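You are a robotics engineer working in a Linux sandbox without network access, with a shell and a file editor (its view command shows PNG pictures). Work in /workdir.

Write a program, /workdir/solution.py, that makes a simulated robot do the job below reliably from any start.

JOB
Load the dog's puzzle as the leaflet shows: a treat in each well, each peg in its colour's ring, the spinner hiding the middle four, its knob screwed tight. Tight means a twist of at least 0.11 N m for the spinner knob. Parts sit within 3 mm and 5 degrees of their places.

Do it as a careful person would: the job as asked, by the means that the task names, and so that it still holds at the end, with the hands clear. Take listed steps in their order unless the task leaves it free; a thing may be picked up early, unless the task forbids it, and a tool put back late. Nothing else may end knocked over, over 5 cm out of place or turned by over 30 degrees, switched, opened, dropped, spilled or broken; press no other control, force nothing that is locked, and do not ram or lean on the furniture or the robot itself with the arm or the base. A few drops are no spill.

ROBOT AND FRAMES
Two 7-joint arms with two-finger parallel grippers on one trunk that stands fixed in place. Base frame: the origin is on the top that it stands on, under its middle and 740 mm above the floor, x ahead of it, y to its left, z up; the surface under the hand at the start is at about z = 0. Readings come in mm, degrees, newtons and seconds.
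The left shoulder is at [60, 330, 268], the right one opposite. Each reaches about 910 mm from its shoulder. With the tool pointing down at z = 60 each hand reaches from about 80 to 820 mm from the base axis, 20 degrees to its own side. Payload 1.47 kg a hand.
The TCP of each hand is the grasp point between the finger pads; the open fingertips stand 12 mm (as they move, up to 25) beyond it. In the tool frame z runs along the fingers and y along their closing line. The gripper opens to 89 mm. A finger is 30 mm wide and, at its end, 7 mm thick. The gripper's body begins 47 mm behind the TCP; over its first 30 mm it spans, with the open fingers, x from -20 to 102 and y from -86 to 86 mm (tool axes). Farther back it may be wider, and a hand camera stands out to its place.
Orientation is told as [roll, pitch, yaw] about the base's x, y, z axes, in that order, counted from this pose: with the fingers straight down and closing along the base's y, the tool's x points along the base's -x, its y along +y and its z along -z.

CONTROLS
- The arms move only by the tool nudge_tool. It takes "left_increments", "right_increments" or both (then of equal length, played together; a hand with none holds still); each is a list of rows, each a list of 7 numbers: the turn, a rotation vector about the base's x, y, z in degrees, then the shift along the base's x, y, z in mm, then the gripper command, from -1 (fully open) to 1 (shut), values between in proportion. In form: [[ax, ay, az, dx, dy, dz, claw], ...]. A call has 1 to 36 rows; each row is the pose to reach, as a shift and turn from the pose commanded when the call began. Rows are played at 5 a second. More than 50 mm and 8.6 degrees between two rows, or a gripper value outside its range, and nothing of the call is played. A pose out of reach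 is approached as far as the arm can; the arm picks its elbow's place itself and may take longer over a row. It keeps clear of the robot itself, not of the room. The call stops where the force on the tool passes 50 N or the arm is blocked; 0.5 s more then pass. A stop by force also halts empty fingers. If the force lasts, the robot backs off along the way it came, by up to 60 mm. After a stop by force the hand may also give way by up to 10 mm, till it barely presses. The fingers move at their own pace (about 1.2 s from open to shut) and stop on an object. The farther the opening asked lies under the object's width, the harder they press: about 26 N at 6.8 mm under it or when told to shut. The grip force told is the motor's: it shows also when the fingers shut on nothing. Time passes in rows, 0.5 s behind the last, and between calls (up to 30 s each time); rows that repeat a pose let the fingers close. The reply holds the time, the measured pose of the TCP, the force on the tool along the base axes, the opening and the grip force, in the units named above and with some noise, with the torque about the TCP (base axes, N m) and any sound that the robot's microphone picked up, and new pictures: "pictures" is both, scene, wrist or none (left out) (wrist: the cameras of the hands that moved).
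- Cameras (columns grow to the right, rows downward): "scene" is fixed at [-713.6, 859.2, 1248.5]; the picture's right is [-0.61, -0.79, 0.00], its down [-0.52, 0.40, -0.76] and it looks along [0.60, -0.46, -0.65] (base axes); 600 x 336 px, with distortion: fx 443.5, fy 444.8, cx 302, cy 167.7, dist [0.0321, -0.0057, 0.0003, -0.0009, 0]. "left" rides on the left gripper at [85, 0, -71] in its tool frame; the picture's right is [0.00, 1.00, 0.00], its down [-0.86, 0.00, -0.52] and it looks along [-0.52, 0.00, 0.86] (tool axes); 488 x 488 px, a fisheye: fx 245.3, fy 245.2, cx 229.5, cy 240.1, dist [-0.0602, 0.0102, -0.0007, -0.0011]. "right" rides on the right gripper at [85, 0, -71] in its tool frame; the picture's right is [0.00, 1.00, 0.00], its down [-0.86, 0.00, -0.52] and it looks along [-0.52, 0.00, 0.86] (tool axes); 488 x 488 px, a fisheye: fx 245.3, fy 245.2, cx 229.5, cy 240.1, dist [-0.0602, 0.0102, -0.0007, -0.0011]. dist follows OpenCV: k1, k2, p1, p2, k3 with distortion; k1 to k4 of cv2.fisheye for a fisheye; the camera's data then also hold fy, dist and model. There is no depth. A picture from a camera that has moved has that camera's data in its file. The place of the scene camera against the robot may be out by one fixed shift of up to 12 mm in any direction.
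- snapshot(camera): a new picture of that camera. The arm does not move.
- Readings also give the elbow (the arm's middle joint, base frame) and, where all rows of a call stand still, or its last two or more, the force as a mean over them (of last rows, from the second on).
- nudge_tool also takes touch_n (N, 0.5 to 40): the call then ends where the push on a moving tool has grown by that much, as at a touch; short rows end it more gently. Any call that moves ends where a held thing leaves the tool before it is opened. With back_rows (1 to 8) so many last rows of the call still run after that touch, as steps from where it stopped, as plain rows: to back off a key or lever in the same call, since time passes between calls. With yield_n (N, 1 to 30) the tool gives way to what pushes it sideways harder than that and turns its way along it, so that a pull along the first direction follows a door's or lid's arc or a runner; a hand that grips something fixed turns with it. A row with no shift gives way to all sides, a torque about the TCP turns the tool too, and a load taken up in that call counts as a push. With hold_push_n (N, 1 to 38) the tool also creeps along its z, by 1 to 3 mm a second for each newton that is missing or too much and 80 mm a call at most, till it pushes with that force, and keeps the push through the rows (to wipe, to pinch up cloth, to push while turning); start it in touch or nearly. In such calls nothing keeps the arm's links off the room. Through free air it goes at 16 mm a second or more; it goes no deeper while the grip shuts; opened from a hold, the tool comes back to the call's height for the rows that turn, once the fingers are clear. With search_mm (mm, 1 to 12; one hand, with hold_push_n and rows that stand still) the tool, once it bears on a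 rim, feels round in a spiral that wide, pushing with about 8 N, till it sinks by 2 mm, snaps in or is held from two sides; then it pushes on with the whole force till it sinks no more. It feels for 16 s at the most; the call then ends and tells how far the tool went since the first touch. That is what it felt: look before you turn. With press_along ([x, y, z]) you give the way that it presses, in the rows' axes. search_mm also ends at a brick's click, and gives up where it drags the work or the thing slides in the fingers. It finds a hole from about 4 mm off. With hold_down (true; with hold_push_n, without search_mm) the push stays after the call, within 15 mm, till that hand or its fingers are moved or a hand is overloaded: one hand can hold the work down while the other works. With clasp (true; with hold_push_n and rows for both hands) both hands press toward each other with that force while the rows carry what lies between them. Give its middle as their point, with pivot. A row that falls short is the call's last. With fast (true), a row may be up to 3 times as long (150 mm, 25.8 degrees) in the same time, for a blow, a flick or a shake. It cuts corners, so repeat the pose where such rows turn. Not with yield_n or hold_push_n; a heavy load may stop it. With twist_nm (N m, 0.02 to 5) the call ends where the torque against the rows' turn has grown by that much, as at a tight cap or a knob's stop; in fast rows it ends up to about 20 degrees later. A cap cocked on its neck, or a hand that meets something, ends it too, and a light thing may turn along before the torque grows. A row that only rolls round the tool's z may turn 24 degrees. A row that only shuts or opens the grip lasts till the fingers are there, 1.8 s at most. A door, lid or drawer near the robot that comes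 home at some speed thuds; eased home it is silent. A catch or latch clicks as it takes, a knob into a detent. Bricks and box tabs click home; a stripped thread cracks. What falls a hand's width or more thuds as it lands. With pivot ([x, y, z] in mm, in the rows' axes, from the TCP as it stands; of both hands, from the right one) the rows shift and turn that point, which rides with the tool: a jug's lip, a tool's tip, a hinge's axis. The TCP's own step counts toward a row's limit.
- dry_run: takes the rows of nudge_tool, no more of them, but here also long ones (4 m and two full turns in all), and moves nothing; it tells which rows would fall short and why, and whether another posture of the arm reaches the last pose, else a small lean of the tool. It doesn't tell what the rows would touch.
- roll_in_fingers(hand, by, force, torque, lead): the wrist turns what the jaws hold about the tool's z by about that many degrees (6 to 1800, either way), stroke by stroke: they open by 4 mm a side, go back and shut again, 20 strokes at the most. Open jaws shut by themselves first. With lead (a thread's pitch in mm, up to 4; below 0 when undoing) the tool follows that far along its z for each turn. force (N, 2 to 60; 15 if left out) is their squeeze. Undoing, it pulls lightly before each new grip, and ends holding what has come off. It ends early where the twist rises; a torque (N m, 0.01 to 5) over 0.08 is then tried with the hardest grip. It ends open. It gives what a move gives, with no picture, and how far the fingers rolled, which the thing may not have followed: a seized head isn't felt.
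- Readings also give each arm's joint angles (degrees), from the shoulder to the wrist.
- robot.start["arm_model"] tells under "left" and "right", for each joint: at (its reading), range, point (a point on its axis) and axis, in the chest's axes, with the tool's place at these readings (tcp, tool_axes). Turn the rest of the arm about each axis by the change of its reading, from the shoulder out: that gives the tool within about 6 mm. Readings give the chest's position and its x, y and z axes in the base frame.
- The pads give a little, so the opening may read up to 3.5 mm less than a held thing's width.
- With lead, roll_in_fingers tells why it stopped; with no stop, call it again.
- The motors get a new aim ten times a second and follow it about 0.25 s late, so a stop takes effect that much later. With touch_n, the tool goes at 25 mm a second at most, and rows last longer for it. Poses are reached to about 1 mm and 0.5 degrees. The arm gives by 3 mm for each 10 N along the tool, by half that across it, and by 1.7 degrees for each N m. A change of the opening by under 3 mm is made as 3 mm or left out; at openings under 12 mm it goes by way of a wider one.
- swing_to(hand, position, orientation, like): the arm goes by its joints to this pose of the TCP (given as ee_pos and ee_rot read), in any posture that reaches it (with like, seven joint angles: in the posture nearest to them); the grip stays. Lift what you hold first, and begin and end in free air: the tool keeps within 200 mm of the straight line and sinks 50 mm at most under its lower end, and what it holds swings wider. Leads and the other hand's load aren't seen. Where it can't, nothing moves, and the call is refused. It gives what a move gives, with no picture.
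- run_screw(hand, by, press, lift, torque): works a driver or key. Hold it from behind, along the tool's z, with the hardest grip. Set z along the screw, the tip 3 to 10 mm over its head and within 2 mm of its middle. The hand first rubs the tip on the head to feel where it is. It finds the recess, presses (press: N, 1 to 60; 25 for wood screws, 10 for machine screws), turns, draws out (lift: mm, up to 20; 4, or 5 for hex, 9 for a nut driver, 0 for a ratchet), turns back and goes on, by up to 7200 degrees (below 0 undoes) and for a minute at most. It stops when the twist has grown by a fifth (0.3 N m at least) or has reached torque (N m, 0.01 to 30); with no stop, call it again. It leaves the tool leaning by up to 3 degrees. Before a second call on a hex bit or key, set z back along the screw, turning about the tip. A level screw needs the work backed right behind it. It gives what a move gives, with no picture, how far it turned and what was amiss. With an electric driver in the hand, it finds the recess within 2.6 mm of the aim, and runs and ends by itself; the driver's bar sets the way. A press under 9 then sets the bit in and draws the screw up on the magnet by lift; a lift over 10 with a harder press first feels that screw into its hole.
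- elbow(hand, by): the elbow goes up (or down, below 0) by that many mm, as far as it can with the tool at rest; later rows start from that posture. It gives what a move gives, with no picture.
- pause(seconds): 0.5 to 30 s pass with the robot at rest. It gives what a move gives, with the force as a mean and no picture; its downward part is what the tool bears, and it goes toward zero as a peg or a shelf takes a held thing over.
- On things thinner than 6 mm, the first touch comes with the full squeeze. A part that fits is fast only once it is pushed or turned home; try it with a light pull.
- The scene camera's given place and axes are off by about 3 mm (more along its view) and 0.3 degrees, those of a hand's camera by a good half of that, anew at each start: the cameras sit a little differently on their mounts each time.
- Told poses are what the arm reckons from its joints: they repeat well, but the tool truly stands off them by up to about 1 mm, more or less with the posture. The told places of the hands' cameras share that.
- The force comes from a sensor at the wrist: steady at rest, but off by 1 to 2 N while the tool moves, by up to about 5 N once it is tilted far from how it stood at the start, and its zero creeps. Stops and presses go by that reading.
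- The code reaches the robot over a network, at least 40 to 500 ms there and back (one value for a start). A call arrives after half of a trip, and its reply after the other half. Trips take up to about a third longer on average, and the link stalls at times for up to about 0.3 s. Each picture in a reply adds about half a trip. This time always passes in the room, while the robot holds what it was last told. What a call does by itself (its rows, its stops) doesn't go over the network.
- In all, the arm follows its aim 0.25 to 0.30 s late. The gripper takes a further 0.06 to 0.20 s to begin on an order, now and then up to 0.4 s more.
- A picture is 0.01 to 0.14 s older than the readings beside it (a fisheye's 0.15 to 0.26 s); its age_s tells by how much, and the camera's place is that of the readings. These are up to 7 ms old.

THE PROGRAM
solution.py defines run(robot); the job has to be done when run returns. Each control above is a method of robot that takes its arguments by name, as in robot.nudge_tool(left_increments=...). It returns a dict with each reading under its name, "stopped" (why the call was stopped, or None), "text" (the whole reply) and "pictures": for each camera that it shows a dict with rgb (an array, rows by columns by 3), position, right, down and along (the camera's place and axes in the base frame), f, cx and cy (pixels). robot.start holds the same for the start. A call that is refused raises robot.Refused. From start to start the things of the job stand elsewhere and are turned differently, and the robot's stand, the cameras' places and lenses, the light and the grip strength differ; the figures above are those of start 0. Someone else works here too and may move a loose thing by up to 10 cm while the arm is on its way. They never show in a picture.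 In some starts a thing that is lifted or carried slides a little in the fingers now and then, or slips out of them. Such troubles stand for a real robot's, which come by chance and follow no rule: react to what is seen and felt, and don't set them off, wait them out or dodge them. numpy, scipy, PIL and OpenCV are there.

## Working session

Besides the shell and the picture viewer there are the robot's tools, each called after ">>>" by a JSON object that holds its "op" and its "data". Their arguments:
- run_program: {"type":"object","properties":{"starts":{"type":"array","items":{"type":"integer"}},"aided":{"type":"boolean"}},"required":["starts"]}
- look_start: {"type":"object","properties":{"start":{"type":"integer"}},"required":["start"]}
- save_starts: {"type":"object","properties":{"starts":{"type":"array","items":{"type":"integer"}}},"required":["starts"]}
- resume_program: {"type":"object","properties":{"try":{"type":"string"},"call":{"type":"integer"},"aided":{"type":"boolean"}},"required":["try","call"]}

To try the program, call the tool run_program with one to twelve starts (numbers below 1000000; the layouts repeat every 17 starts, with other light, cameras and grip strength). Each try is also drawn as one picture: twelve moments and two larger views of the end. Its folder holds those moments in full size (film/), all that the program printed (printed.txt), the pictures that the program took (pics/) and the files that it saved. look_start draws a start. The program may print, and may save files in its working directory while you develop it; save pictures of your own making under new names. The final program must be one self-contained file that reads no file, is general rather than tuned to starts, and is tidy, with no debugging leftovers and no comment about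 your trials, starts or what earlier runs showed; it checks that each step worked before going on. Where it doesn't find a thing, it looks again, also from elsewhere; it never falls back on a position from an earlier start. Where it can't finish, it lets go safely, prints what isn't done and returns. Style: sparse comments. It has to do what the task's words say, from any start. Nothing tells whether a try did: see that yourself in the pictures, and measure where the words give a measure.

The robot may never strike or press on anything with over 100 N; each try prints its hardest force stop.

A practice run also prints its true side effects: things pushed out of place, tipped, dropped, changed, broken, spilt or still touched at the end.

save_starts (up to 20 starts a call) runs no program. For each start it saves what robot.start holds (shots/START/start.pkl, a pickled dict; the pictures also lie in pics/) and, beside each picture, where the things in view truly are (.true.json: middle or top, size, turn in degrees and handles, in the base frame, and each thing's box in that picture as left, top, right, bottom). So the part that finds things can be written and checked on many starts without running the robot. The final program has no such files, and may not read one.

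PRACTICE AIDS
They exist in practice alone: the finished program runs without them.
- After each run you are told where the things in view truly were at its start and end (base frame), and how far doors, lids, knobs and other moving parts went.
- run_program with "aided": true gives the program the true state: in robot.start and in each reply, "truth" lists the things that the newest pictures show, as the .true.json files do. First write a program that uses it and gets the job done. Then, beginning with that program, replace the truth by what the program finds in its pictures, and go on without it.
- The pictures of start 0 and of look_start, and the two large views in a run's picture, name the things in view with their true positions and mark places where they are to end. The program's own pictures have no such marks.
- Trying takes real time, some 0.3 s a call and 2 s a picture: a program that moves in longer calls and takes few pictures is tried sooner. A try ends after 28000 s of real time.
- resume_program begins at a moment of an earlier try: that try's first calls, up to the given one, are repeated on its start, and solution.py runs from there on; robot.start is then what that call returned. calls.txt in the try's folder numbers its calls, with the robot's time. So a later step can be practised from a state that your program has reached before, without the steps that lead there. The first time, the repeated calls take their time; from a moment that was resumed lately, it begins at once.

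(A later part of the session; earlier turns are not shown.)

```bash
cd /workdir && ls && wc -l src/*.py && cat build.sh && ls runs | tail -15
```

```text
bdrop.sh
build.sh
dev
pics
runs
shots
solution.py
src
src_v1
src_v2
src_v3
src_v4
start0
  561 src/a_vision.py
  163 src/b_arm.py
  697 src/c_task.py
   23 src/x_carry.py
   65 src/x_drop.py
   58 src/z_debug.py
 1567 total
#!/bin/bash
cd /workdir
cat src/a_vision.py src/b_arm.py src/c_task.py > solution.py
[ "$1" = final ] || cat src/z_debug.py >> solution.py
python3 -c "import ast;ast.parse(open('solution.py').read())"
016_start0
016_start3
017_start0
018_start0
019_start0
020_start3
020_start5
021_start11
021_start16
021_start17
021_start19
021_start28
021_start29
021_start30
021_start31
```

```bash
cd /workdir && cat src/a_vision.py
```

```text
"""Loads the dog puzzle in the leaflet's order: middle treats, spinner, knob, corner treats, pegs."""
import itertools

import cv2
import numpy as np
from scipy.spatial.transform import Rotation

# Lengths are in mm and angles in degrees. A pose is a 4 x 4 matrix; a part's origin is the middle of its foot.
BOARD_HALF = np.array([155.0, 95.0])
BOARD_TOP, LEDGE, PIT_FLOOR, POST_SHOULDER, POST_TOP = 36.0, 26.0, 7.0, 65.0, 77.0
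TRAY_FLOOR = 4.0
SIGNS = np.array([(1, 1), (-1, 1), (-1, -1), (1, -1)])
MIDDLE_WELLS = SIGNS * 32.9
CORNER_WELLS = SIGNS * np.array([113.0, 52.0])
WELLS = np.vstack([MIDDLE_WELLS, CORNER_WELLS])
COLOURS = ('blue', 'green', 'yellow', 'red')
TABLE_RGB = np.array([112.0, 118.0, 126.0])
TOOL_DOWN = np.diag([-1.0, 1.0, -1.0])


def turn(axes, angles):
    return Rotation.from_euler(axes, angles, degrees=True).as_matrix()


def pose_of(position, rotation=np.eye(3)):
    pose = np.eye(4)
    pose[:3, :3], pose[:3, 3] = rotation, position
    return pose


def upright(xy, z, yaw=0.0):
    return pose_of([xy[0], xy[1], z], turn('z', yaw))


def apply(pose, points):
    return np.asarray(points, float) @ pose[:3, :3].T + pose[:3, 3]


def yaw_of(pose):
    return np.degrees(np.arctan2(pose[1, 0], pose[0, 0]))


def lean_of(pose):
    return np.degrees(np.arccos(np.clip(pose[2, 2], -1, 1)))


def heading(angle):
    return np.stack([np.cos(np.radians(angle)), np.sin(np.radians(angle))], -1)


def wrap(angle, period=360.0):
    return (angle + period / 2) % period - period / 2


def apart(a, b):
    return float(np.hypot(a[0] - b[0], a[1] - b[1]))


def circle(radius, z, centre=(0, 0), n=48):
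    return np.c_[centre + radius * heading(np.arange(n) * 360 / n), np.full(n, float(z))]


def lathe(profile, centre=(0, 0), n=48):
    return np.vstack([circle(r, z, centre, n) for r, z in profile])


def fingertip(opening):
    """How far the fingertips stand beyond the TCP; they swing on links."""
    return np.sqrt(55.0 ** 2 - (opening / 2 - 9.0) ** 2) - 30.0


class View:
    """A white-balanced picture of a hand camera, with colour masks."""

    def __init__(self, picture, mount, tool, opening):
        u, _, vt = np.linalg.svd(np.array([picture['right'], picture['down'], picture['along']], float))
        self.axes, self.told_eye = u @ vt, np.array(picture['position'], float)
        self.focal = np.array([picture['f'], picture['fy']])
        self.middle = np.array([picture['cx'], picture['cy']])
        self.dist = np.array(picture['dist'], float)
        self.tool, self.opening = tool, opening
        self.set_mount(mount)
        rgb = cv2.GaussianBlur(picture['rgb'].astype(np.float32), (0, 0), 0.7)
        self.clear = self._clear_of_gripper(rgb.shape[:2])
        self.rgb = rgb * (TABLE_RGB / self._table_colour(rgb)).astype(np.float32)
        self.hue, self.sat, self.val = cv2.split(cv2.cvtColor(self.rgb, cv2.COLOR_RGB2HSV))
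        self.hue = wrap(self.hue - 150) + 150
        # Where red is overexposed, only the ratio of green to blue tells wood from orange.
        self.burnt = (rgb[..., 0] > 246) * self.rgb[..., 1] / (self.rgb[..., 2] + 1)
        self.masks = {}

    def set_mount(self, mount):
        self.eye = self.told_eye + mount[:3] @ self.axes
        self.frame = Rotation.from_rotvec(mount[3:], degrees=True).as_matrix().T @ self.axes

    def _bend(self, angle):
        a2, k = angle * angle, self.dist
        return angle * (1 + a2 * (k[0] + a2 * (k[1] + a2 * (k[2] + a2 * k[3]))))

    def project(self, points):
        q = (np.asarray(points, float) - self.eye) @ self.frame.T
        r = np.hypot(q[..., 0], q[..., 1]) + 1e-9
        return q[..., :2] * (self._bend(np.minimum(np.arctan2(r, q[..., 2]), 1.4)) / r)[..., None] * self.focal + self.middle

    def on_level(self, pixel, z):
        q = (np.asarray(pixel, float) - self.middle) / self.focal
        r = np.linalg.norm(q) + 1e-9
        angles = np.linspace(0, 1.4, 400)
        angle = np.interp(r, self._bend(angles), angles)
        ray = np.r_[q / r * np.sin(angle), np.cos(angle)] @ self.frame
        return self.eye + ray * (z - self.eye[2]) / min(ray[2], -1e-3)

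    def _clear_of_gripper(self, size):
        rows, cols = np.indices(size)
        radius = np.hypot(cols - size[1] / 2, rows - size[0] / 2)
        clear = ((radius < 236) & (rows > 2) & (rows < self.middle[1] + 128)).astype(np.uint8)
        inner, tip = self.opening / 2 - 1.0, fingertip(self.opening)
        for side in (-1, 1):
            for block in ([(15.5, inner, inner + 10, tip + 1), (17, inner, inner + 16, tip - 40)],
                          [(19, inner + 4, inner + 26, tip - 28), (20, inner, inner + 46, -47)]):
                corners = [(sx * x, side * y, z) for x, y0, y1, z in block for y in (y0, y1) for sx in (-1, 1)]
                hull = cv2.convexHull(self.project(apply(self.tool, corners)).round().astype(np.int32))
                cv2.fillConvexPoly(clear, hull, 0)
        return clear.astype(np.float32)

    def _table_colour(self, rgb):
        x, y = np.meshgrid(np.arange(90, 540, 8.0), np.arange(-450, 450, 8.0) + self.eye[1] * 0.7)
        pixels = self.project(np.stack([x, y, 0 * x], -1))
        colours = self.sample(rgb, pixels)[self.sample(self.clear, pixels) > 0.99]
        red, green, blue = colours.T
        grey = colours[(red < 1.18 * blue) & (red > 0.62 * blue) & (abs(2 * green - red - blue) < 0.2 * green) & (green > 45)]
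        if len(grey) < 20:
            return TABLE_RGB
        return np.median(grey[grey[:, 1] <= np.percentile(grey[:, 1], 85)], 0)

    @staticmethod
    def sample(image, pixels):
        grid = pixels.astype(np.float32).reshape(-1, pixels.shape[-2], 2)
        values = cv2.remap(image, grid[..., 0], grid[..., 1], cv2.INTER_LINEAR, borderValue=0)
        return values.reshape(pixels.shape[:-1] + image.shape[2:])

    def mask(self, name):
        if name not in self.masks:
            self.masks[name] = self._classify(name).astype(np.float32)
        return self.masks[name]

    def _classify(self, name):
        def band(hue, sat, val=(35, 999)):
            return np.logical_and.reduce([(c > lo) & (c < hi) for c, (lo, hi) in
                                          ((self.hue, hue), (self.sat, sat), (self.val, val))])
        if name == 'wood':
            woody = band((24, 38), (0.28, 0.59), (100, 999)) & (self.burnt == 0) | (self.burnt > 1.2) & (self.burnt < 1.56)
            return woody & (self.val > 0.72 * (np.percentile(self.val[woody], 65) if woody.any() else 0))
        if name == 'orange':
            return band((12, 28), (0.58, 2)) | band((14, 25), (0.5, 2), (130, 999)) | (self.burnt > 1.56) & (self.hue < 47)
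        if name == 'table':
            return (self.rgb[..., 2] > 0.93 * self.rgb[..., 0]) & (self.sat < 0.3) & (self.val > 45)
        if name == 'bare':
            return (self.mask('table') > 0) & (self.val < 150)
        if name == 'dark':
            return ((self.sat < 0.36) | (self.val < 45)) & (self.val < 135)
        return band(*{'red': ((-20, 15), (0.4, 2)), 'yellow': ((36.5, 60), (0.5, 2)),
                      'green': ((75, 160), (0.24, 2)), 'blue': ((195, 235), (0.38, 2)),
                      'filling': ((-20, 22), (0.27, 0.75), (30, 185)), 'biscuit': ((-20, 44), (0.33, 2), (25, 999))}[name])

    def share(self, name, points):
        """The share of the visible points that has this colour, and the share that is visible."""
        pixels = self.project(points)
        seen = self.sample(self.clear, pixels) > 0.99
        return (float(self.sample(self.mask(name), pixels)[seen].mean()) if seen.any() else 0.0), float(seen.mean())

    def blobs(self, name, least=12, thinnest=2):
        mask = cv2.morphologyEx((self.mask(name) * self.clear).astype(np.uint8), cv2.MORPH_OPEN, np.ones((thinnest, thinnest)))
        n, labels, stats, centres = cv2.connectedComponentsWithStats(mask, connectivity=4)
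        return [(centres[i], labels == i) for i in range(1, n) if stats[i, cv2.CC_STAT_AREA] >= least]

    def cover(self, things, grow=0):
        """The pixels that these (shape, pose) pairs take up."""
        mask = np.zeros(self.clear.shape, np.uint8)
        for shape, pose in things:
            for lump in shape.lumps:
                hull = cv2.convexHull((self.project(apply(pose, lump)) * 16).round().astype(np.int32))
                cv2.fillConvexPoly(mask, hull, 1, shift=4)
        return cv2.dilate(mask, np.ones((2 * grow + 1,) * 2, np.uint8)) if grow else mask


class Shape:
    """Convex lumps whose outline has one colour, and flat marks: (points, colour, whether it lies inside)."""

    def __init__(self, lumps=(), colour=None, marks=()):
        self.lumps, self.colour, self.marks = lumps, colour, marks
        self.height = max([lump[:, 2].max() for lump in lumps], default=0.0)

    def levels(self, pose):
        """The heights of its lowest and its highest point."""
        heights = apply(pose, np.vstack(self.lumps))[:, 2]
        return heights.min(), heights.max()

    def contours(self, view, pose):
        """Yields model points on visible edges, with their outward normals in the picture."""
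        pixels = [view.project(apply(pose, lump)).astype(np.float32) for lump in self.lumps]
        orders = [cv2.convexHull(p, returnPoints=False).ravel() for p in pixels]
        for i, (lump, order) in enumerate(zip(self.lumps, orders)):
            loop = self._even(view, pose, lump[order])
            at, normals = self._normals(view, pose, loop)
            free = np.ones(len(loop), bool)
            for j in set(range(len(orders))) - {i}:
                hull = pixels[j][orders[j]]
                free &= [cv2.pointPolygonTest(hull, (float(x), float(y)), False) < 0 for x, y in at + 1.5 * normals]
            yield loop[free], normals[free], self.colour, True
        for loop, colour, inside in self.marks:
            sight = (view.eye - apply(pose, loop[0])) @ pose[:3, 2] * np.sign(loop[0, 2] - self.height / 2)
            if sight > 0.33 * np.linalg.norm(view.eye - pose[:3, 3]) or not self.lumps:
                yield loop, self._normals(view, pose, loop)[1], colour, inside

    @staticmethod
    def _even(view, pose, loop):
        loop = np.vstack([loop, loop[:1]])
        run = np.r_[0, np.cumsum(np.linalg.norm(np.diff(view.project(apply(pose, loop)), axis=0), axis=1))]
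        steps = np.linspace(0, run[-1], int(np.clip(run[-1] / 3, 16, 80)), endpoint=False)
        return np.stack([np.interp(steps, run, column) for column in loop.T], 1)

    @staticmethod
    def _normals(view, pose, loop):
        at = view.project(apply(pose, loop))
        along = np.roll(at, -1, 0) - np.roll(at, 1, 0)
        normals = np.stack([along[:, 1], -along[:, 0]], 1) / (np.linalg.norm(along, axis=1, keepdims=True) + 1e-9)
        return at, normals * np.sign(np.sum(normals * (at - at.mean(0))))


def board_shape(middle_open):
    corners = SIGNS * BOARD_HALF
    outline = np.vstack([np.linspace(a, b, 30, endpoint=False) for a, b in zip(corners, np.roll(corners, -1, 0))])
    marks = [(np.c_[outline, np.full(len(outline), BOARD_TOP)], 'wood', True)]
    marks += [(circle(31.75, BOARD_TOP, c, 60), 'wood', False) for c in CORNER_WELLS]
    marks += [(circle(22.25, BOARD_TOP, c), 'wood', False) for c in MIDDLE_WELLS if middle_open]
    return Shape(marks=marks)


PEG_LUMPS = [lathe([(22, 0), (22.8, 1.2), (22.8, 15), (20, 18)]), lathe([(10.5, 18), (10.5, 34)]),
             lathe([(10.5, 32), (14.8, 36), (14.8, 47), (11, 51)])]
SHAPES = {colour: Shape(PEG_LUMPS, colour) for colour in COLOURS}
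SHAPES['treat'] = Shape([lathe([(11, 0), (13, 2), (13, 13.5), (11, 16)])], 'biscuit',
                        [(circle(7.1, z, n=32), 'filling', True) for z in (0, 16)])
SHAPES['spinner'] = Shape([lathe([(26, 0), (26, 7.4)], c) for c in MIDDLE_WELLS] +
                          [lathe([(28, 0), (28, 7.4)]), lathe([(15.8, 6), (15.8, 26.5), (14.5, 27.5)])], 'orange')
SHAPES['knob'] = Shape([lathe([(14.3, 0), (14.3, 18)])] +
                       [lathe([(4.2, 1.8), (4.2, 16.4)], 12.4 * heading(45 * k), 16) for k in range(8)], 'dark')
SYMMETRY = {'spinner': 90, 'knob': 45}
# The height of each part's middle, and the leans from which the search for a fallen one starts.
STRAY_GUESSES = {'treat': (8, (0, 45, 90)), 'knob': (9, (0, 45, 90)), 'spinner': (7, (0, 25, 50)),
                 **{colour: (21, (0, 35, 70, 105, 140)) for colour in COLOURS}}
POST = Shape([lathe([(6, BOARD_TOP), (6, POST_SHOULDER), (4, POST_TOP)], n=12)])


def find_edges(view, shape, pose, reach, hidden):
    """Model points, the edge pixel found near each, its normal, and how many points were in sight."""
    steps = np.arange(-reach - 2.5, reach + 2.6, 0.5)
    found, sought = [(np.zeros((0, 3)), np.zeros((0, 2)), np.zeros((0, 2)))], 0
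    for points, normals, colour, inside in shape.contours(view, pose):
        if not len(points):
            continue
        at = view.project(apply(pose, points))
        line = at[:, None] + steps[None, :, None] * normals[:, None]
        rgb, mask = view.sample(view.rgb, line), view.sample(view.mask(colour), line)
        clear = view.sample(view.clear * (1 - hidden), line) > 0.99
        slope = np.linalg.norm(rgb[:, 6:-4] - rgb[:, 4:-6], axis=-1)
        slope = cv2.GaussianBlur(slope, (5, 1), 1.0)
        near, far = (mask[:, :-10], mask[:, 10:]) if inside else (mask[:, 10:], mask[:, :-10])
        if colour == 'dark':
            # The knob is as grey as the table, but its rim is darker than whatever lies beyond.
            shade = view.sample(view.val, line)
            far = 1.2 - np.clip(8 * (1 - shade[:, 3:-7] / (shade[:, 8:-2] + 1)), 0, 1.2)
        score = slope * (0.05 + near) * (1.2 - far) * (clear[:, :-10] & clear[:, 10:])
        rows, best = np.arange(len(at)), score.argmax(1)
        good = score[rows, best] > 2.0
        for _ in range(3):
            best = np.clip(best, 1, slope.shape[1] - 2)
            best = best + np.stack([slope[rows, best + d] for d in (-1, 0, 1)]).argmax(0) - 1
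        good &= (best > 0) & (best < slope.shape[1] - 1)
        best = np.clip(best, 1, slope.shape[1] - 2)
        a, b, c = (slope[rows, best + d] for d in (-1, 0, 1))
        shift = steps[best + 5] + 0.5 * np.clip((a - c) / (2 * np.minimum(a - 2 * b + c, -1e-6)), -1, 1)
        sight = clear[:, len(steps) // 2 - 5] & clear[:, len(steps) // 2 + 5]
        good &= sight
        sought += int(sight.sum())
        found.append((points[good], (at + shift[:, None] * normals)[good], normals[good]))
    return *(np.vstack(part) for part in zip(*found)), sought


def edge_misses(view, pose, edges):
    return np.sum((view.project(apply(pose, edges[0])) - edges[1]) * edges[2], axis=1)


def solve(misses, x, spread, scale, weights=1.0):
    """Robust least squares; each unknown is drawn toward zero according to its spread."""
    for _ in range(4):
        r = misses(x)
        jacobian = np.stack([(misses(x + 1e-3 * e) - r) / 1e-3 for e in np.eye(len(x))], 1)
        weighted = jacobian.T * (weights / (1 + (r / scale) ** 2))
        x = x - np.linalg.solve(weighted @ jacobian + np.diag(spread ** -2.0), weighted @ r + x / spread ** 2)
    return x


def moved(pose, step, frame=np.eye(3), pivot=(0, 0, 0)):
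    """The pose shifted by step[:3] and turned by step[3:] about its own point pivot, in the axes of frame."""
    centre = apply(pose, pivot)
    rotation = Rotation.from_rotvec(frame @ step[3:], degrees=True).as_matrix()
    return pose_of(centre - rotation @ centre + frame @ step[:3], rotation) @ pose


def fit(shape, pose, views, spread, reaches=(8, 5, 3, 2), others=(), frame=np.eye(3), pivot=(0, 0, 0), focus=None):
    """Draws a shape onto the pictures' edges. Gives its pose and the share of its visible outline that matched."""
    spread, step = np.maximum(np.array(spread, float), 1e-3), np.zeros(6)
    hidden = [view.cover(others, 3) for view in views]
    for reach in reaches:
        edges = [find_edges(v, shape, moved(pose, step, frame, pivot), reach, h) for v, h in zip(views, hidden)]
        points = np.vstack([e[0] for e in edges])
        if len(points) < 10:
            return pose, 0.0

        def misses(x):
            at = moved(pose, x, frame, pivot)
            return np.concatenate([edge_misses(v, at, e) for v, e in zip(views, edges)])
        weights = 1.0 if focus is None else 0.1 + 1 / (1 + (np.linalg.norm(points[:, :2] - focus, axis=1) / 70) ** 4)
        step = solve(misses, step, spread, 0.3 * reach, weights)
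    return moved(pose, step, frame, pivot), float(np.sum(abs(misses(step)) < 1.2) / max(sum(e[3] for e in edges), 25))


def best_of(fits):
    return max(fits, key=lambda result: result[1])


def spot_board(view, middle_open, others=()):
    """Finds the board anywhere in a picture, from pairs of its coloured rings. Gives its pose or None."""
    cell = 3.0
    x, y = np.meshgrid(np.arange(0, 720, cell), np.arange(-650, 650, cell))
    pixels = view.project(np.stack([x, y, np.full(x.shape, BOARD_TOP)], -1))
    radius = np.hypot(*np.meshgrid(*[np.arange(-14, 15) * cell] * 2))
    band, rim = ((abs(radius - r) < w).astype(np.float32) for r, w in ((28.5, 2.5), (37.5, 3)))
    wood = cv2.filter2D(view.sample(view.mask('wood') * view.clear, pixels), -1, rim / rim.sum())
    rings = []
    for colour in COLOURS:
        score = cv2.filter2D(view.sample(view.mask(colour) * view.clear, pixels), -1, band / band.sum()) * wood
        best = np.unravel_index(score.argmax(), score.shape)
        if score[best] > 0.1:
            rings.append(np.array([x[best], y[best]]))
    face = np.array([(a, b, BOARD_TOP) for a in range(-140, 141, 20) for b in (-88, -70, 0, 70, 88) if abs(a) < 80 or abs(b) != 70])
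    guesses = []
    for (a, b), (p, q) in itertools.product(itertools.combinations(rings, 2), itertools.permutations(CORNER_WELLS, 2)):
        if abs(apart(a, b) - apart(p, q)) < 10 and p[0] > 0:
            yaw = np.degrees(np.arctan2(*(b - a)[::-1]) - np.arctan2(*(q - p)[::-1]))
            pose = upright((a + b) / 2 - turn('z', yaw)[:2, :2] @ (p + q) / 2, 0, yaw)
            guesses.append((np.prod(view.share('wood', apply(pose, face))), pose))
    for _, pose in sorted(guesses, key=lambda guess: -guess[0])[:2]:
        pose, match = fit(board_shape(middle_open), pose, [view], (20, 20, 1, 0, 0, 10), others=others)
        if match > 0.55:
            return upright(pose[:2, 3], 0, yaw_of(pose))
    return None


def ring_shares(view, board):
    """How much of each colour is seen in the ring round each corner well."""
    return np.array([[np.prod(view.share(colour, apply(board, circle(28.5, BOARD_TOP, well)))) for well in CORNER_WELLS]
                     for colour in COLOURS])


def calibrate(views, board, middle_open):
    """How the camera truly sits on its hand, from views of the board at different turns."""
    shape, nothing = board_shape(middle_open), np.zeros(views[0].clear.shape)
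    spread = np.r_[2, 2, 2, 0.3, 0.3, 0.3, 9, 9, 3, np.full(3 * len(views), 0.04)]

    def poses(x):
        for view, slack in zip(views, x[9:].reshape(-1, 3)):
            view.set_mount(x[:6])
            yield view, moved(board, np.r_[slack + [x[6], x[7], 0], 0, 0, x[8]])
    x = np.zeros(len(spread))
    for reach in (10, 6, 3, 2):
        edges = [find_edges(view, shape, pose, reach, nothing) for view, pose in poses(x)]
        x = solve(lambda y: np.concatenate([edge_misses(*vp, e) for vp, e in zip(poses(y), edges)]), x, spread, 0.3 * reach)
    misses = [abs(edge_misses(*vp, e)) < 1 for vp, e in zip(poses(x), edges)]
    return x[:6], min(m.sum() / max(e[3], 50) for m, e in zip(misses, edges))


def on_board(board, xy, margin=0.0):
    return bool(np.all(abs(apply(np.linalg.inv(board), [xy[0], xy[1], 0])[:2]) < BOARD_HALF + margin))


def in_workspace(xy):
    return 30 < xy[0] < 700 and abs(xy[1]) < 760


def spot_treats(view, board):
    """Poses of the loose treats that lie flat: on the board, or else at about the tray's height."""
    wells = [] if board is None else apply(board, np.c_[WELLS, np.zeros(8)])
    found = []
    for centre, blob in view.blobs('filling'):
        if any(apart(view.on_level(centre, PIT_FLOOR + 16), well) < 10 for well in wells):
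            continue
        floor = BOARD_TOP if board is not None and on_board(board, view.on_level(centre, BOARD_TOP + 16)) else TRAY_FLOOR
        xy = view.on_level(centre, floor + 16)[:2]
        size = cv2.contourArea(view.project(circle(7.1, floor + 16, xy)).astype(np.float32))
        if not in_workspace(xy) or not 0.3 < blob.sum() / max(size, 1) < 1.7:
            continue
        (core_hue, core_val), (rim_hue, rim_val) = (
            [np.median(view.sample(image, view.project(circle(radius, floor + 16, xy)))) for image in (view.hue, view.val)]
            for radius in (2.5, 10))
        around = circle(26, floor + 8, xy)
        alone = floor != TRAY_FLOOR or view.share('biscuit', around)[0] < 0.4 and (xy[0] < 480 or view.share('table', around)[0] > 0.5)
        if alone and core_hue < 19 and max(23, core_hue + 7) < rim_hue < 40 and core_val < 0.84 * rim_val:
            pose, match = fit(SHAPES['treat'], upright(xy, floor), [view], (4, 4, 0, 0, 0, 0), (4, 2))
            if match > 0.7:
                found.append(upright(pose[:2, 3], floor))
    return found


def lies_flat(view, well):
    """Tells whether the filling of a treat in the well at this point is seen as a level circle."""
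    shape = Shape(marks=SHAPES['treat'].marks[1:])
    pose, match = fit(shape, upright(well, PIT_FLOOR), [view], (4, 4, 0, 0, 0, 0))
    misses = edge_misses(view, pose, find_edges(view, shape, pose, 2, np.zeros(view.clear.shape)))
    return match > 0.9 and np.mean(misses ** 2) < 0.06 and apart(pose[:2, 3], well) < 6.5


def on_table(view, shape, pose):
    around = (view.cover([(shape, pose)], 7) - view.cover([(shape, pose)], 3)) * view.clear
    return np.sum(around * view.mask('table')) > 0.35 * around.sum()


def spot_part(view, kind):
    """Poses at which a peg or the spinner seems to stand on the table, the likeliest last."""
    shape, found = SHAPES[kind], []
    period = SYMMETRY.get(kind)
    for centre, blob in view.blobs(shape.colour, 40):
        xy = view.on_level(centre, 7 if kind == 'spinner' else 0.42 * shape.height)[:2]
        if not in_workspace(xy):
            continue

        def seen(pose):
            return view.cover([(shape, pose)]) * view.clear > 0

        def overlap(pose):
            cover = seen(pose)
            return np.sum(cover & blob) / np.sum(cover | blob)
        if not 0.55 < blob.sum() / max(seen(upright(xy, 0)).sum(), 1) < 1.6:
            continue
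        pose = max((upright(xy, 0, yaw) for yaw in (np.arange(0, period, period / 9) if period else [0])), key=overlap)
        pose, match = fit(shape, pose, [view], (15, 15, 0, 0, 0, 20 if period else 0))
        if match > 0.55 and overlap(pose) > 0.68 and on_table(view, shape, pose):
            found.append((match * overlap(pose), pose))
    return [pose for _, pose in sorted(found, key=lambda entry: entry[0])]


def spot_rounds(view, kind, floor):
    """(score, xy) of the places where something like a treat or the knob stands out all round from its ground."""
    cell, found = 2.0, []
    x, y = np.meshgrid(np.arange(20, 700, cell), np.arange(-450, 450, cell) + view.eye[1])
    shade = np.where(view.clear[..., None] > 0, np.log(view.rgb + 8), np.nan).astype(np.float32)
    foot, top = (view.project(np.stack([x, y, np.full(x.shape, floor + z)], -1)) for z in (2, 16))
    levels, score = [view.sample(shade, pixels) for pixels in (foot, top)], 0
    for way in heading(np.arange(0, 360, 22.5)):
        def at(level, radius):
            return np.roll(level, -np.round(way * radius / cell).astype(int), (1, 0))
        if kind == 'knob':
            steps = [(at(level, 19.5) - at(level, 13.5)).mean(-1) / 0.15 for level in levels]
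        else:
            steps = [np.linalg.norm(at(level, 17) - at(level, 7), axis=-1) / 0.2 - 1 for level in levels]
        beyond = (x - view.eye[0]) * way[0] + (y - view.eye[1]) * way[1] > 0
        score = score + np.nan_to_num(np.clip(np.where(beyond, steps[1], steps[0]), -1, 1)) / 16
    score = cv2.blur(score, (3, 3)) * cv2.erode(view.sample(view.mask(SHAPES[kind].colour) * view.clear, top), np.ones((5, 5)))
    while score.max() > 0.6 and len(found) < 25:
        best = np.unravel_index(score.argmax(), score.shape)
        found.append((score[best], np.array([x[best], y[best]])))
        score[np.hypot(x - x[best], y - y[best]) < 22] = 0
    return found


def spot_knob(view):
    """Poses at which the knob seems to stand on the table, the likeliest last."""
    shape, found = SHAPES['knob'], []
    for score, xy in spot_rounds(view, 'knob', 0)[:4]:
        pose, match = best_of(fit(shape, upright(xy, 0, yaw), [view], (6, 6, 0, 0, 0, 15), (4, 3, 2)) for yaw in (0, 15, 30))
        if match + score > 1.42 and view.cover([(shape, pose)]).sum() > 100 and on_table(view, shape, pose):
            found.append((match * score, pose))
    return [pose for _, pose in sorted(found, key=lambda entry: entry[0])]


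def stray_points(kind, views, board):
    """Points near which the middle of a fallen part may be."""
    points = []
    for view in views:
        if kind in ('treat', 'knob'):
            points += [np.r_[xy, floor + 10] for floor in (0, BOARD_TOP) for _, xy in spot_rounds(view, kind, floor)
                       if on_board(board, xy) == (floor > 0)]
            continue
        for centre, blob in view.blobs(SHAPES[kind].colour, 150, 9):
            ray, blur = np.array([view.on_level(centre, z) for z in range(5, 100, 3)]), 0.35 * np.sqrt(blob.sum())
            depth = sum(other.sample(cv2.GaussianBlur(other.mask(SHAPES[kind].colour), (0, 0), blur), other.project(ray))
                        for other in views if other is not view)
            if np.max(depth) > 0.4:
                points.append(ray[np.argmax(depth)])
    groups = [[q for q in points if np.linalg.norm(q - p) < 14] for p in points if in_workspace(p)]
    distinct = []
    for point in (np.mean(group, 0) for group in sorted(groups, key=len, reverse=True) if len(group) > 1):
        if all(np.linalg.norm(point - other) > 14 for other in distinct):
            distinct.append(point)
    return distinct


def fit_stray(kind, point, views, others):
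    """The pose of a part with its middle near this point, in any attitude, and how well it matches."""
    shape = SHAPES[kind]
    middle, leans = STRAY_GUESSES[kind]
    pivot, spin = np.array([0, 0, middle]), SYMMETRY.get(kind, 0)
    rotations = [turn('zyz', [twist, lean, azimuth]) for lean in leans for azimuth in range(0, 360 if lean % 180 else 1, 45)
                 for twist in range(0, spin or 1, 30)]
    spread = (10, 10, 10, 25, 25, 25)
    rough = [fit(shape, pose_of(point - r @ pivot, r), views, spread, (9, 5, 3), others, pivot=pivot) for r in rotations]
    return best_of(fit(shape, pose, views, spread, (5, 3, 2), others, pivot=pivot)
                   for pose, _ in sorted(rough, key=lambda result: -result[1])[:4])


def can_rest(kind, pose, board):
    """Tells whether a part could lie so on the table or on the board, and stand out from it."""
    middle, (bottom, top) = apply(pose, [0, 0, STRAY_GUESSES[kind][0]]), SHAPES[kind].levels(pose)
    if kind not in ('treat', 'knob'):
        return bottom > -3
    if not on_board(board, middle):
        return -3 < bottom < TRAY_FLOOR + 3
    if min(apart(middle, well) for well in apply(board, np.c_[WELLS, np.zeros(8)])) < 12:
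        return top > BOARD_TOP + 4 and bottom < LEDGE + 3
    return bottom > BOARD_TOP - 2.5 and abs(wrap(lean_of(pose), 90)) < 8


def find_stray(kind, views, board, others, columns):
    """The pose of a fallen part, or None. What stands in the (x, y, radius, top) columns is known."""
    points = [point for point in stray_points(kind, views, board)
              if kind not in ('treat', 'knob') or all(apart(point, c) > c[2] or point[2] > c[3] for c in columns)]
    fits = [fit_stray(kind, point, views, others) for point in points[:10]]
    pose, match = best_of([(None, 0)] + [(pose, match) for pose, match in fits if can_rest(kind, pose, board)])
    if match < 0.71:
        return None
    if kind == 'treat' and lean_of(pose) > 90:
        pose = pose @ pose_of([0, 0, SHAPES[kind].height], turn('x', 180))
    return pose if lean_of(pose) > 6 else upright(pose[:2, 3], pose[2, 3], yaw_of(pose))


def find_in_well(views, well, others):
    """The pose of the treat that lies, leans or stands on edge in the well at this point, or None."""
    shape, pivot = SHAPES['treat'], np.array([0, 0, 8.0])
    flat, flat_match = fit(shape, upright(well, PIT_FLOOR), views, (4, 4, 0, 0, 0, 0), others=others)
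    guesses = [pose_of(np.r_[well, PIT_FLOOR + 13.5] + turn('yz', [lean, azimuth]) @ [0, 0, shift - 8], turn('yz', [lean, azimuth]))
               for lean, shift in ((42, 0), (62, 0), (90, 0), (90, 6)) for azimuth in range(0, 360, 30)]
    pose, match = best_of(fit(shape, guess, views, (3, 3, 1, 10, 10, 10), (5, 3, 2), others, pivot=pivot) for guess in guesses)
    if flat_match > 0.5 and (flat_match > match - 0.05 or abs(pose[2, 2]) > 0.92):
        return upright(flat[:2, 3], PIT_FLOOR)
    # A treat on edge shows little outline, but catches more light than the bottom of the well.
    top = apply(pose, pivot) + [0, 0, 12]
    light = np.median([np.median(view.sample(view.val, view.project(circle(3, top[2], top[:2])))) /
                       (np.median(view.sample(view.val, view.project(circle(36, BOARD_TOP, well)))) + 1) for view in views])
    return pose if match > 0.4 and match + light > 1.1 else None
```

```bash
cd /workdir && cat src/b_arm.py src/z_debug.py
```

```text
# A stance is [x, y, z, yaw, tilt] of the TCP; a positive tilt leans the wrist toward the camera's side.
TRAVEL_Z = 145.0
FULL_OPENING = 89.0
FREE_RADIUS = 260.0
UPPER_ARM, FOREARM = 298.0, 351.0


class Trouble(Exception):
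    """A step did not work."""


def tool_pose(stance):
    return pose_of(stance[:3], turn('yz', [-stance[4], stance[3]]) @ TOOL_DOWN)


def at_height(stance, z):
    return np.r_[stance[:2], z, stance[3:]]


def line(a, b, step=40.0, swing=8.0):
    count = int(max(np.linalg.norm((b - a)[:3]) / step, np.linalg.norm((b - a)[3:]) / swing)) + 1
    return list(np.linspace(a, b, count + 1)[1:])


def gripper_spheres(opening):
    half, tip = opening / 2, fingertip(opening)
    pairs = [(11, half + 3.5, tip - 4, 4.5), (9, half + 6, tip - 22, 8), (6, half + 14, tip - 42, 14),
             (0, half + 24, -50, 18), (0, 25, -85, 38)]
    return np.array([(sx * x, sy * y, z, r) for x, y, z, r in pairs for sx, sy in SIGNS] +
                    [(50, 0, -85, 16), (84, 0, -68, 20), (0, 0, -130, 42), (0, 0, -190, 48), (0, 0, -247, 50)])


class Arm:
    def __init__(self, robot, name):
        self.robot, self.name = robot, name
        self.side = 1 if name == 'left' else -1
        self.base = np.array([60.0, 330.0 * self.side])
        self.reply = robot.start
        self.aim = self.tool()
        self.asked_opening = FULL_OPENING
        self.mount = np.zeros(6)
        self.calibrated = self.parked = False

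    def read(self, key):
        return np.array(self.reply[f'{self.name}_{key}'], float)

    def tool(self):
        return pose_of(self.read('ee_pos'), turn('xyz', self.read('ee_rot')) @ TOOL_DOWN)

    def bearing(self, xy):
        return np.degrees(np.arctan2(xy[1] - self.base[1], xy[0] - self.base[0]))

    def yaw_for(self, xy, roll):
        """The yaw at which the wrist is rolled this far (0 to 360) from the camera facing the arm's own foot."""
        return self.bearing(xy) + self.side * roll

    def roll_of(self, stance):
        return self.side * (stance[3] - self.bearing(stance))

    def stance(self):
        yaw = np.degrees(np.arctan2(-self.aim[0, 1], self.aim[1, 1]))
        near = self.yaw_for(self.aim[:2, 3], self.read('joint angles')[6] + 180)
        return np.r_[self.aim[:3, 3], near + wrap(yaw - near), np.degrees(np.arcsin(-self.aim[2, 0]))]

    def wrist(self, stance):
        """About how far the wrist is from the shoulder at this stance, and how far the hand bends down from the forearm."""
        axis, outward = tool_pose(stance)[:3, 2], np.r_[heading(self.bearing(stance)), 0]
        across = outward - axis * (outward @ axis)
        span = stance[:3] - 247 * axis - 76 * across / np.linalg.norm(across) - np.r_[self.base, 268]
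        reach = np.linalg.norm(span)
        forearm = np.arctan2(span[2], span @ outward) - np.arccos(np.clip((reach ** 2 + FOREARM ** 2 - UPPER_ARM ** 2) / (2 * reach * FOREARM), -1, 1))
        return reach, np.degrees(forearm - np.arctan2(axis[2], axis @ outward))

    def _rows(self, stances):
        claw = float(np.clip(1 - 2 * self.asked_opening / FULL_OPENING, -1, 1))
        return {f'{self.name}_increments': [
            [*Rotation.from_matrix(pose[:3, :3] @ self.aim[:3, :3].T).as_rotvec(degrees=True).tolist(),
             *(pose[:3, 3] - self.aim[:3, 3]).tolist(), claw] for pose in map(tool_pose, stances)]}

    def take(self, reply):
        self.reply, self.parked = reply, False
        self.aim = self.tool()

    def play(self, stances, **options):
        """Plays the stances; tells whether the last one was reached."""
        for i in range(0, len(stances), 36):
            chunk = stances[i:i + 36]
            self.take(self.robot.nudge_tool(**self._rows(chunk), **options))
            goal = tool_pose(chunk[-1])
            miss = np.r_[self.aim[:3, 3] - goal[:3, 3],
                         Rotation.from_matrix(self.aim[:3, :3] @ goal[:3, :3].T).as_rotvec(degrees=True)]
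            if self.reply['stopped'] or np.linalg.norm(miss[:3]) > 4 or np.linalg.norm(miss[3:]) > 3:
                return False
            # Rows count from the commanded pose, round which the reached one scatters.
            if np.linalg.norm(miss[:3]) < 1.5 and 'hold_push_n' not in options:
                self.aim = moved(goal, 0.25 * miss)
        return True

    def move(self, goal, step=40.0, **options):
        return self.play(line(self.stance(), np.array(goal, float), step), **options)

    def rise(self):
        stance = self.stance()
        return stance[2] > TRAVEL_Z - 5 or self.move(at_height(stance, TRAVEL_Z), 25)

    def grip(self, opening):
        self.asked_opening = opening
        self.play([self.stance()] * 3)
        return float(self.read('opening'))

    def view(self):
        picture = self.reply['pictures'].get(self.name) or self.robot.snapshot(camera=self.name)['pictures'][self.name]
        return View(picture, self.mount, self.tool(), float(self.read('opening')))

    def route(self, goal):
        """Stances up to travelling height, across, clear of the arm's own foot, and to above the goal."""
        start = self.stance()
        first, last = at_height(start, max(start[2], TRAVEL_Z)), at_height(goal, max(goal[2], TRAVEL_Z))
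        if np.linalg.norm(last[:2] - first[:2]) < 25 and abs(last[3] - first[3]) < 25:
            return line(start, first) + line(first, last)

        def outward(stance):
            if apart(stance, self.base) >= FREE_RADIUS:
                return np.r_[stance[:4], max(stance[4], 0)]
            return np.r_[self.base + FREE_RADIUS * heading(self.bearing(stance)), stance[2:4], 0]
        a, b = outward(first), outward(last)
        across = line(a, b, 34, 6.5)
        for share, stance in zip(np.linspace(0, 1, len(across) + 1)[1:], across):
            stance[:2] = outward(stance)[:2]
            stance[3] = self.yaw_for(stance, self.roll_of(a) + share * (self.roll_of(b) - self.roll_of(a)))
        stops = [start, first, a, *across, last]
        return [s for p, q in zip(stops, stops[1:]) if np.abs(q - p).max() > 0.01 for s in line(p, q)] or [last]

    def can_reach(self, stances):
        picks = np.unique(np.linspace(0, len(stances) - 1, 30).round().astype(int))
        try:
            return 'short' not in self.robot.dry_run(**self._rows([stances[i] for i in picks]))['text']
        except self.robot.Refused:
            return False

    def travel(self, goal):
        """Goes to above the goal."""
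        path = self.route(goal)
        return self.play(path + [path[-1]])

    def raise_elbow(self):
        if abs(self.read('joint angles')[2]) > 45 and apart(self.stance(), self.base) > 230 and self.rise():
            try:
                self.take(self.robot.elbow(hand=self.name, by=300))
            except self.robot.Refused:
                pass

    def lookout(self, x, y, z=260.0):
        xy = np.array([x, y * self.side])
        return np.r_[xy, z, self.yaw_for(xy, max(20.0, -self.side * self.bearing(xy))), 0]

    def park(self):
        if not self.parked:
            goal = self.lookout(320, 450)
            self.raise_elbow()
            self.parked = self.travel(goal)


import pickle as _pk, sys as _sys, traceback as _tb
np.set_printoptions(precision=2, suppress=True, linewidth=200)
class _Rec:
    n = 0
    def __init__(s, robot):
        s.r, s.log, s.Refused, s.start, s.n = robot, [('start', None, robot.start)], robot.Refused, robot.start, 0
    def __getattr__(s, name):
        def call(**k):
            s.n += 1; _Rec.n = s.n
            who = '<'.join(f.name for f in _tb.extract_stack()[-2:-8:-1] if f.name not in ('work', 'run', 'play', '<lambda>', 'attempt', '_run0'))
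            try: R = getattr(s.r, name)(**k)
            except s.Refused as e:
                s.log.append((name, k, str(e))); print(f'#{s.n} REFUSED', name, e); raise
            s.log.append((name, k, R))
            h = 'left' if 'left_increments' in k or k.get('hand') == 'left' or k.get('camera') == 'left' else 'right'
            o = {a: b for a, b in k.items() if 'incr' not in a and a != 'hand'}
            if name == 'dry_run':
                if 'short' in R['text']: print(f'#{s.n} dry', R['text'][:200])
            elif name != 'snapshot':
                ex = [f'{a}: {b}' for a, b in R.items() if not a.startswith(('left_', 'right_', 'chest', 'text', 'pictures', 'truth', 'stopped')) and a != 't' and 'allow' not in a]
                print(f"#{s.n} t{R['t']} {h[0]} {who} {o or ''} p{R[h+'_ee_pos']} r{R[h+'_ee_rot']} F{R[h+'_force']} T{R[h+'_ft_torque'][2]} w{R[h+'_opening']}/{R[h+'_gripper_force']} J3={R[h+'_joint angles'][2]}", (R['stopped'] or '')[:90], *ex)
            return R
        return call
_fit0, _cal0 = fit, calibrate
def fit(shape, pose, views, spread, *a, **k):
    p, m = _fit0(shape, pose, views, spread, *a, **k)
    who = _sys._getframe(1).f_code.co_name
    if who == '<genexpr>': who = _sys._getframe(3).f_code.co_name
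    if not who.startswith(('spot_', 'fit_stray', 'find_in_well')):
        nm = [n for n, s in SHAPES.items() if s is shape] or ['board']
        print(f'   fit {who} {nm[0]} {p[:3, 3]} yaw {yaw_of(p):.1f} lean {lean_of(p):.1f} d{k.get("frame", np.eye(3)).T @ (p[:3, 3] - pose[:3, 3])} m{m:.2f}')
    return p, m
_fs0 = fit_stray
def fit_stray(kind, point, views, others):
    p, m = _fs0(kind, point, views, others)
    print(f'   stray {kind} from {point} mid {apply(p, [0, 0, SHAPES[kind].height / 2])} lean {lean_of(p):.0f} low {SHAPES[kind].levels(p)[0]:.1f} m{m:.2f}')
    return p, m
def calibrate(*a):
    r = _cal0(*a); print('   calibrate', r); return r
_run0 = run
def run(robot):
    rec = _Rec.me = _Rec(robot)
    try: _run0(rec)
    except Exception: _tb.print_exc(file=_log); _ev.append('CRASH ' + _tb.format_exc()[-600:])
    finally:
        for n, k, R in rec.log:
            if isinstance(R, dict):
                for p in R.get('pictures', {}).values(): p['rgb'] = None
        _pk.dump(rec.log, open('log.pkl', 'wb'))
        _print0(*[e.replace('Retrying: ', '')[:110] for e in _ev if 'not in the fingers' not in e or 'PLAN' not in globals()], sep='\n'); _log.close()
_ev = []
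_log = open('log.txt', 'w')
_print0 = print
def print(*a, **k):
    if a and isinstance(a[0], str) and a[0].startswith(('Retry', 'Not done', 'The puzzle')): _ev.append(f'#{_Rec.n} ' + ' '.join(map(str, a)))
    k.pop('file', None); _print0(*a, **k, file=_log)
```

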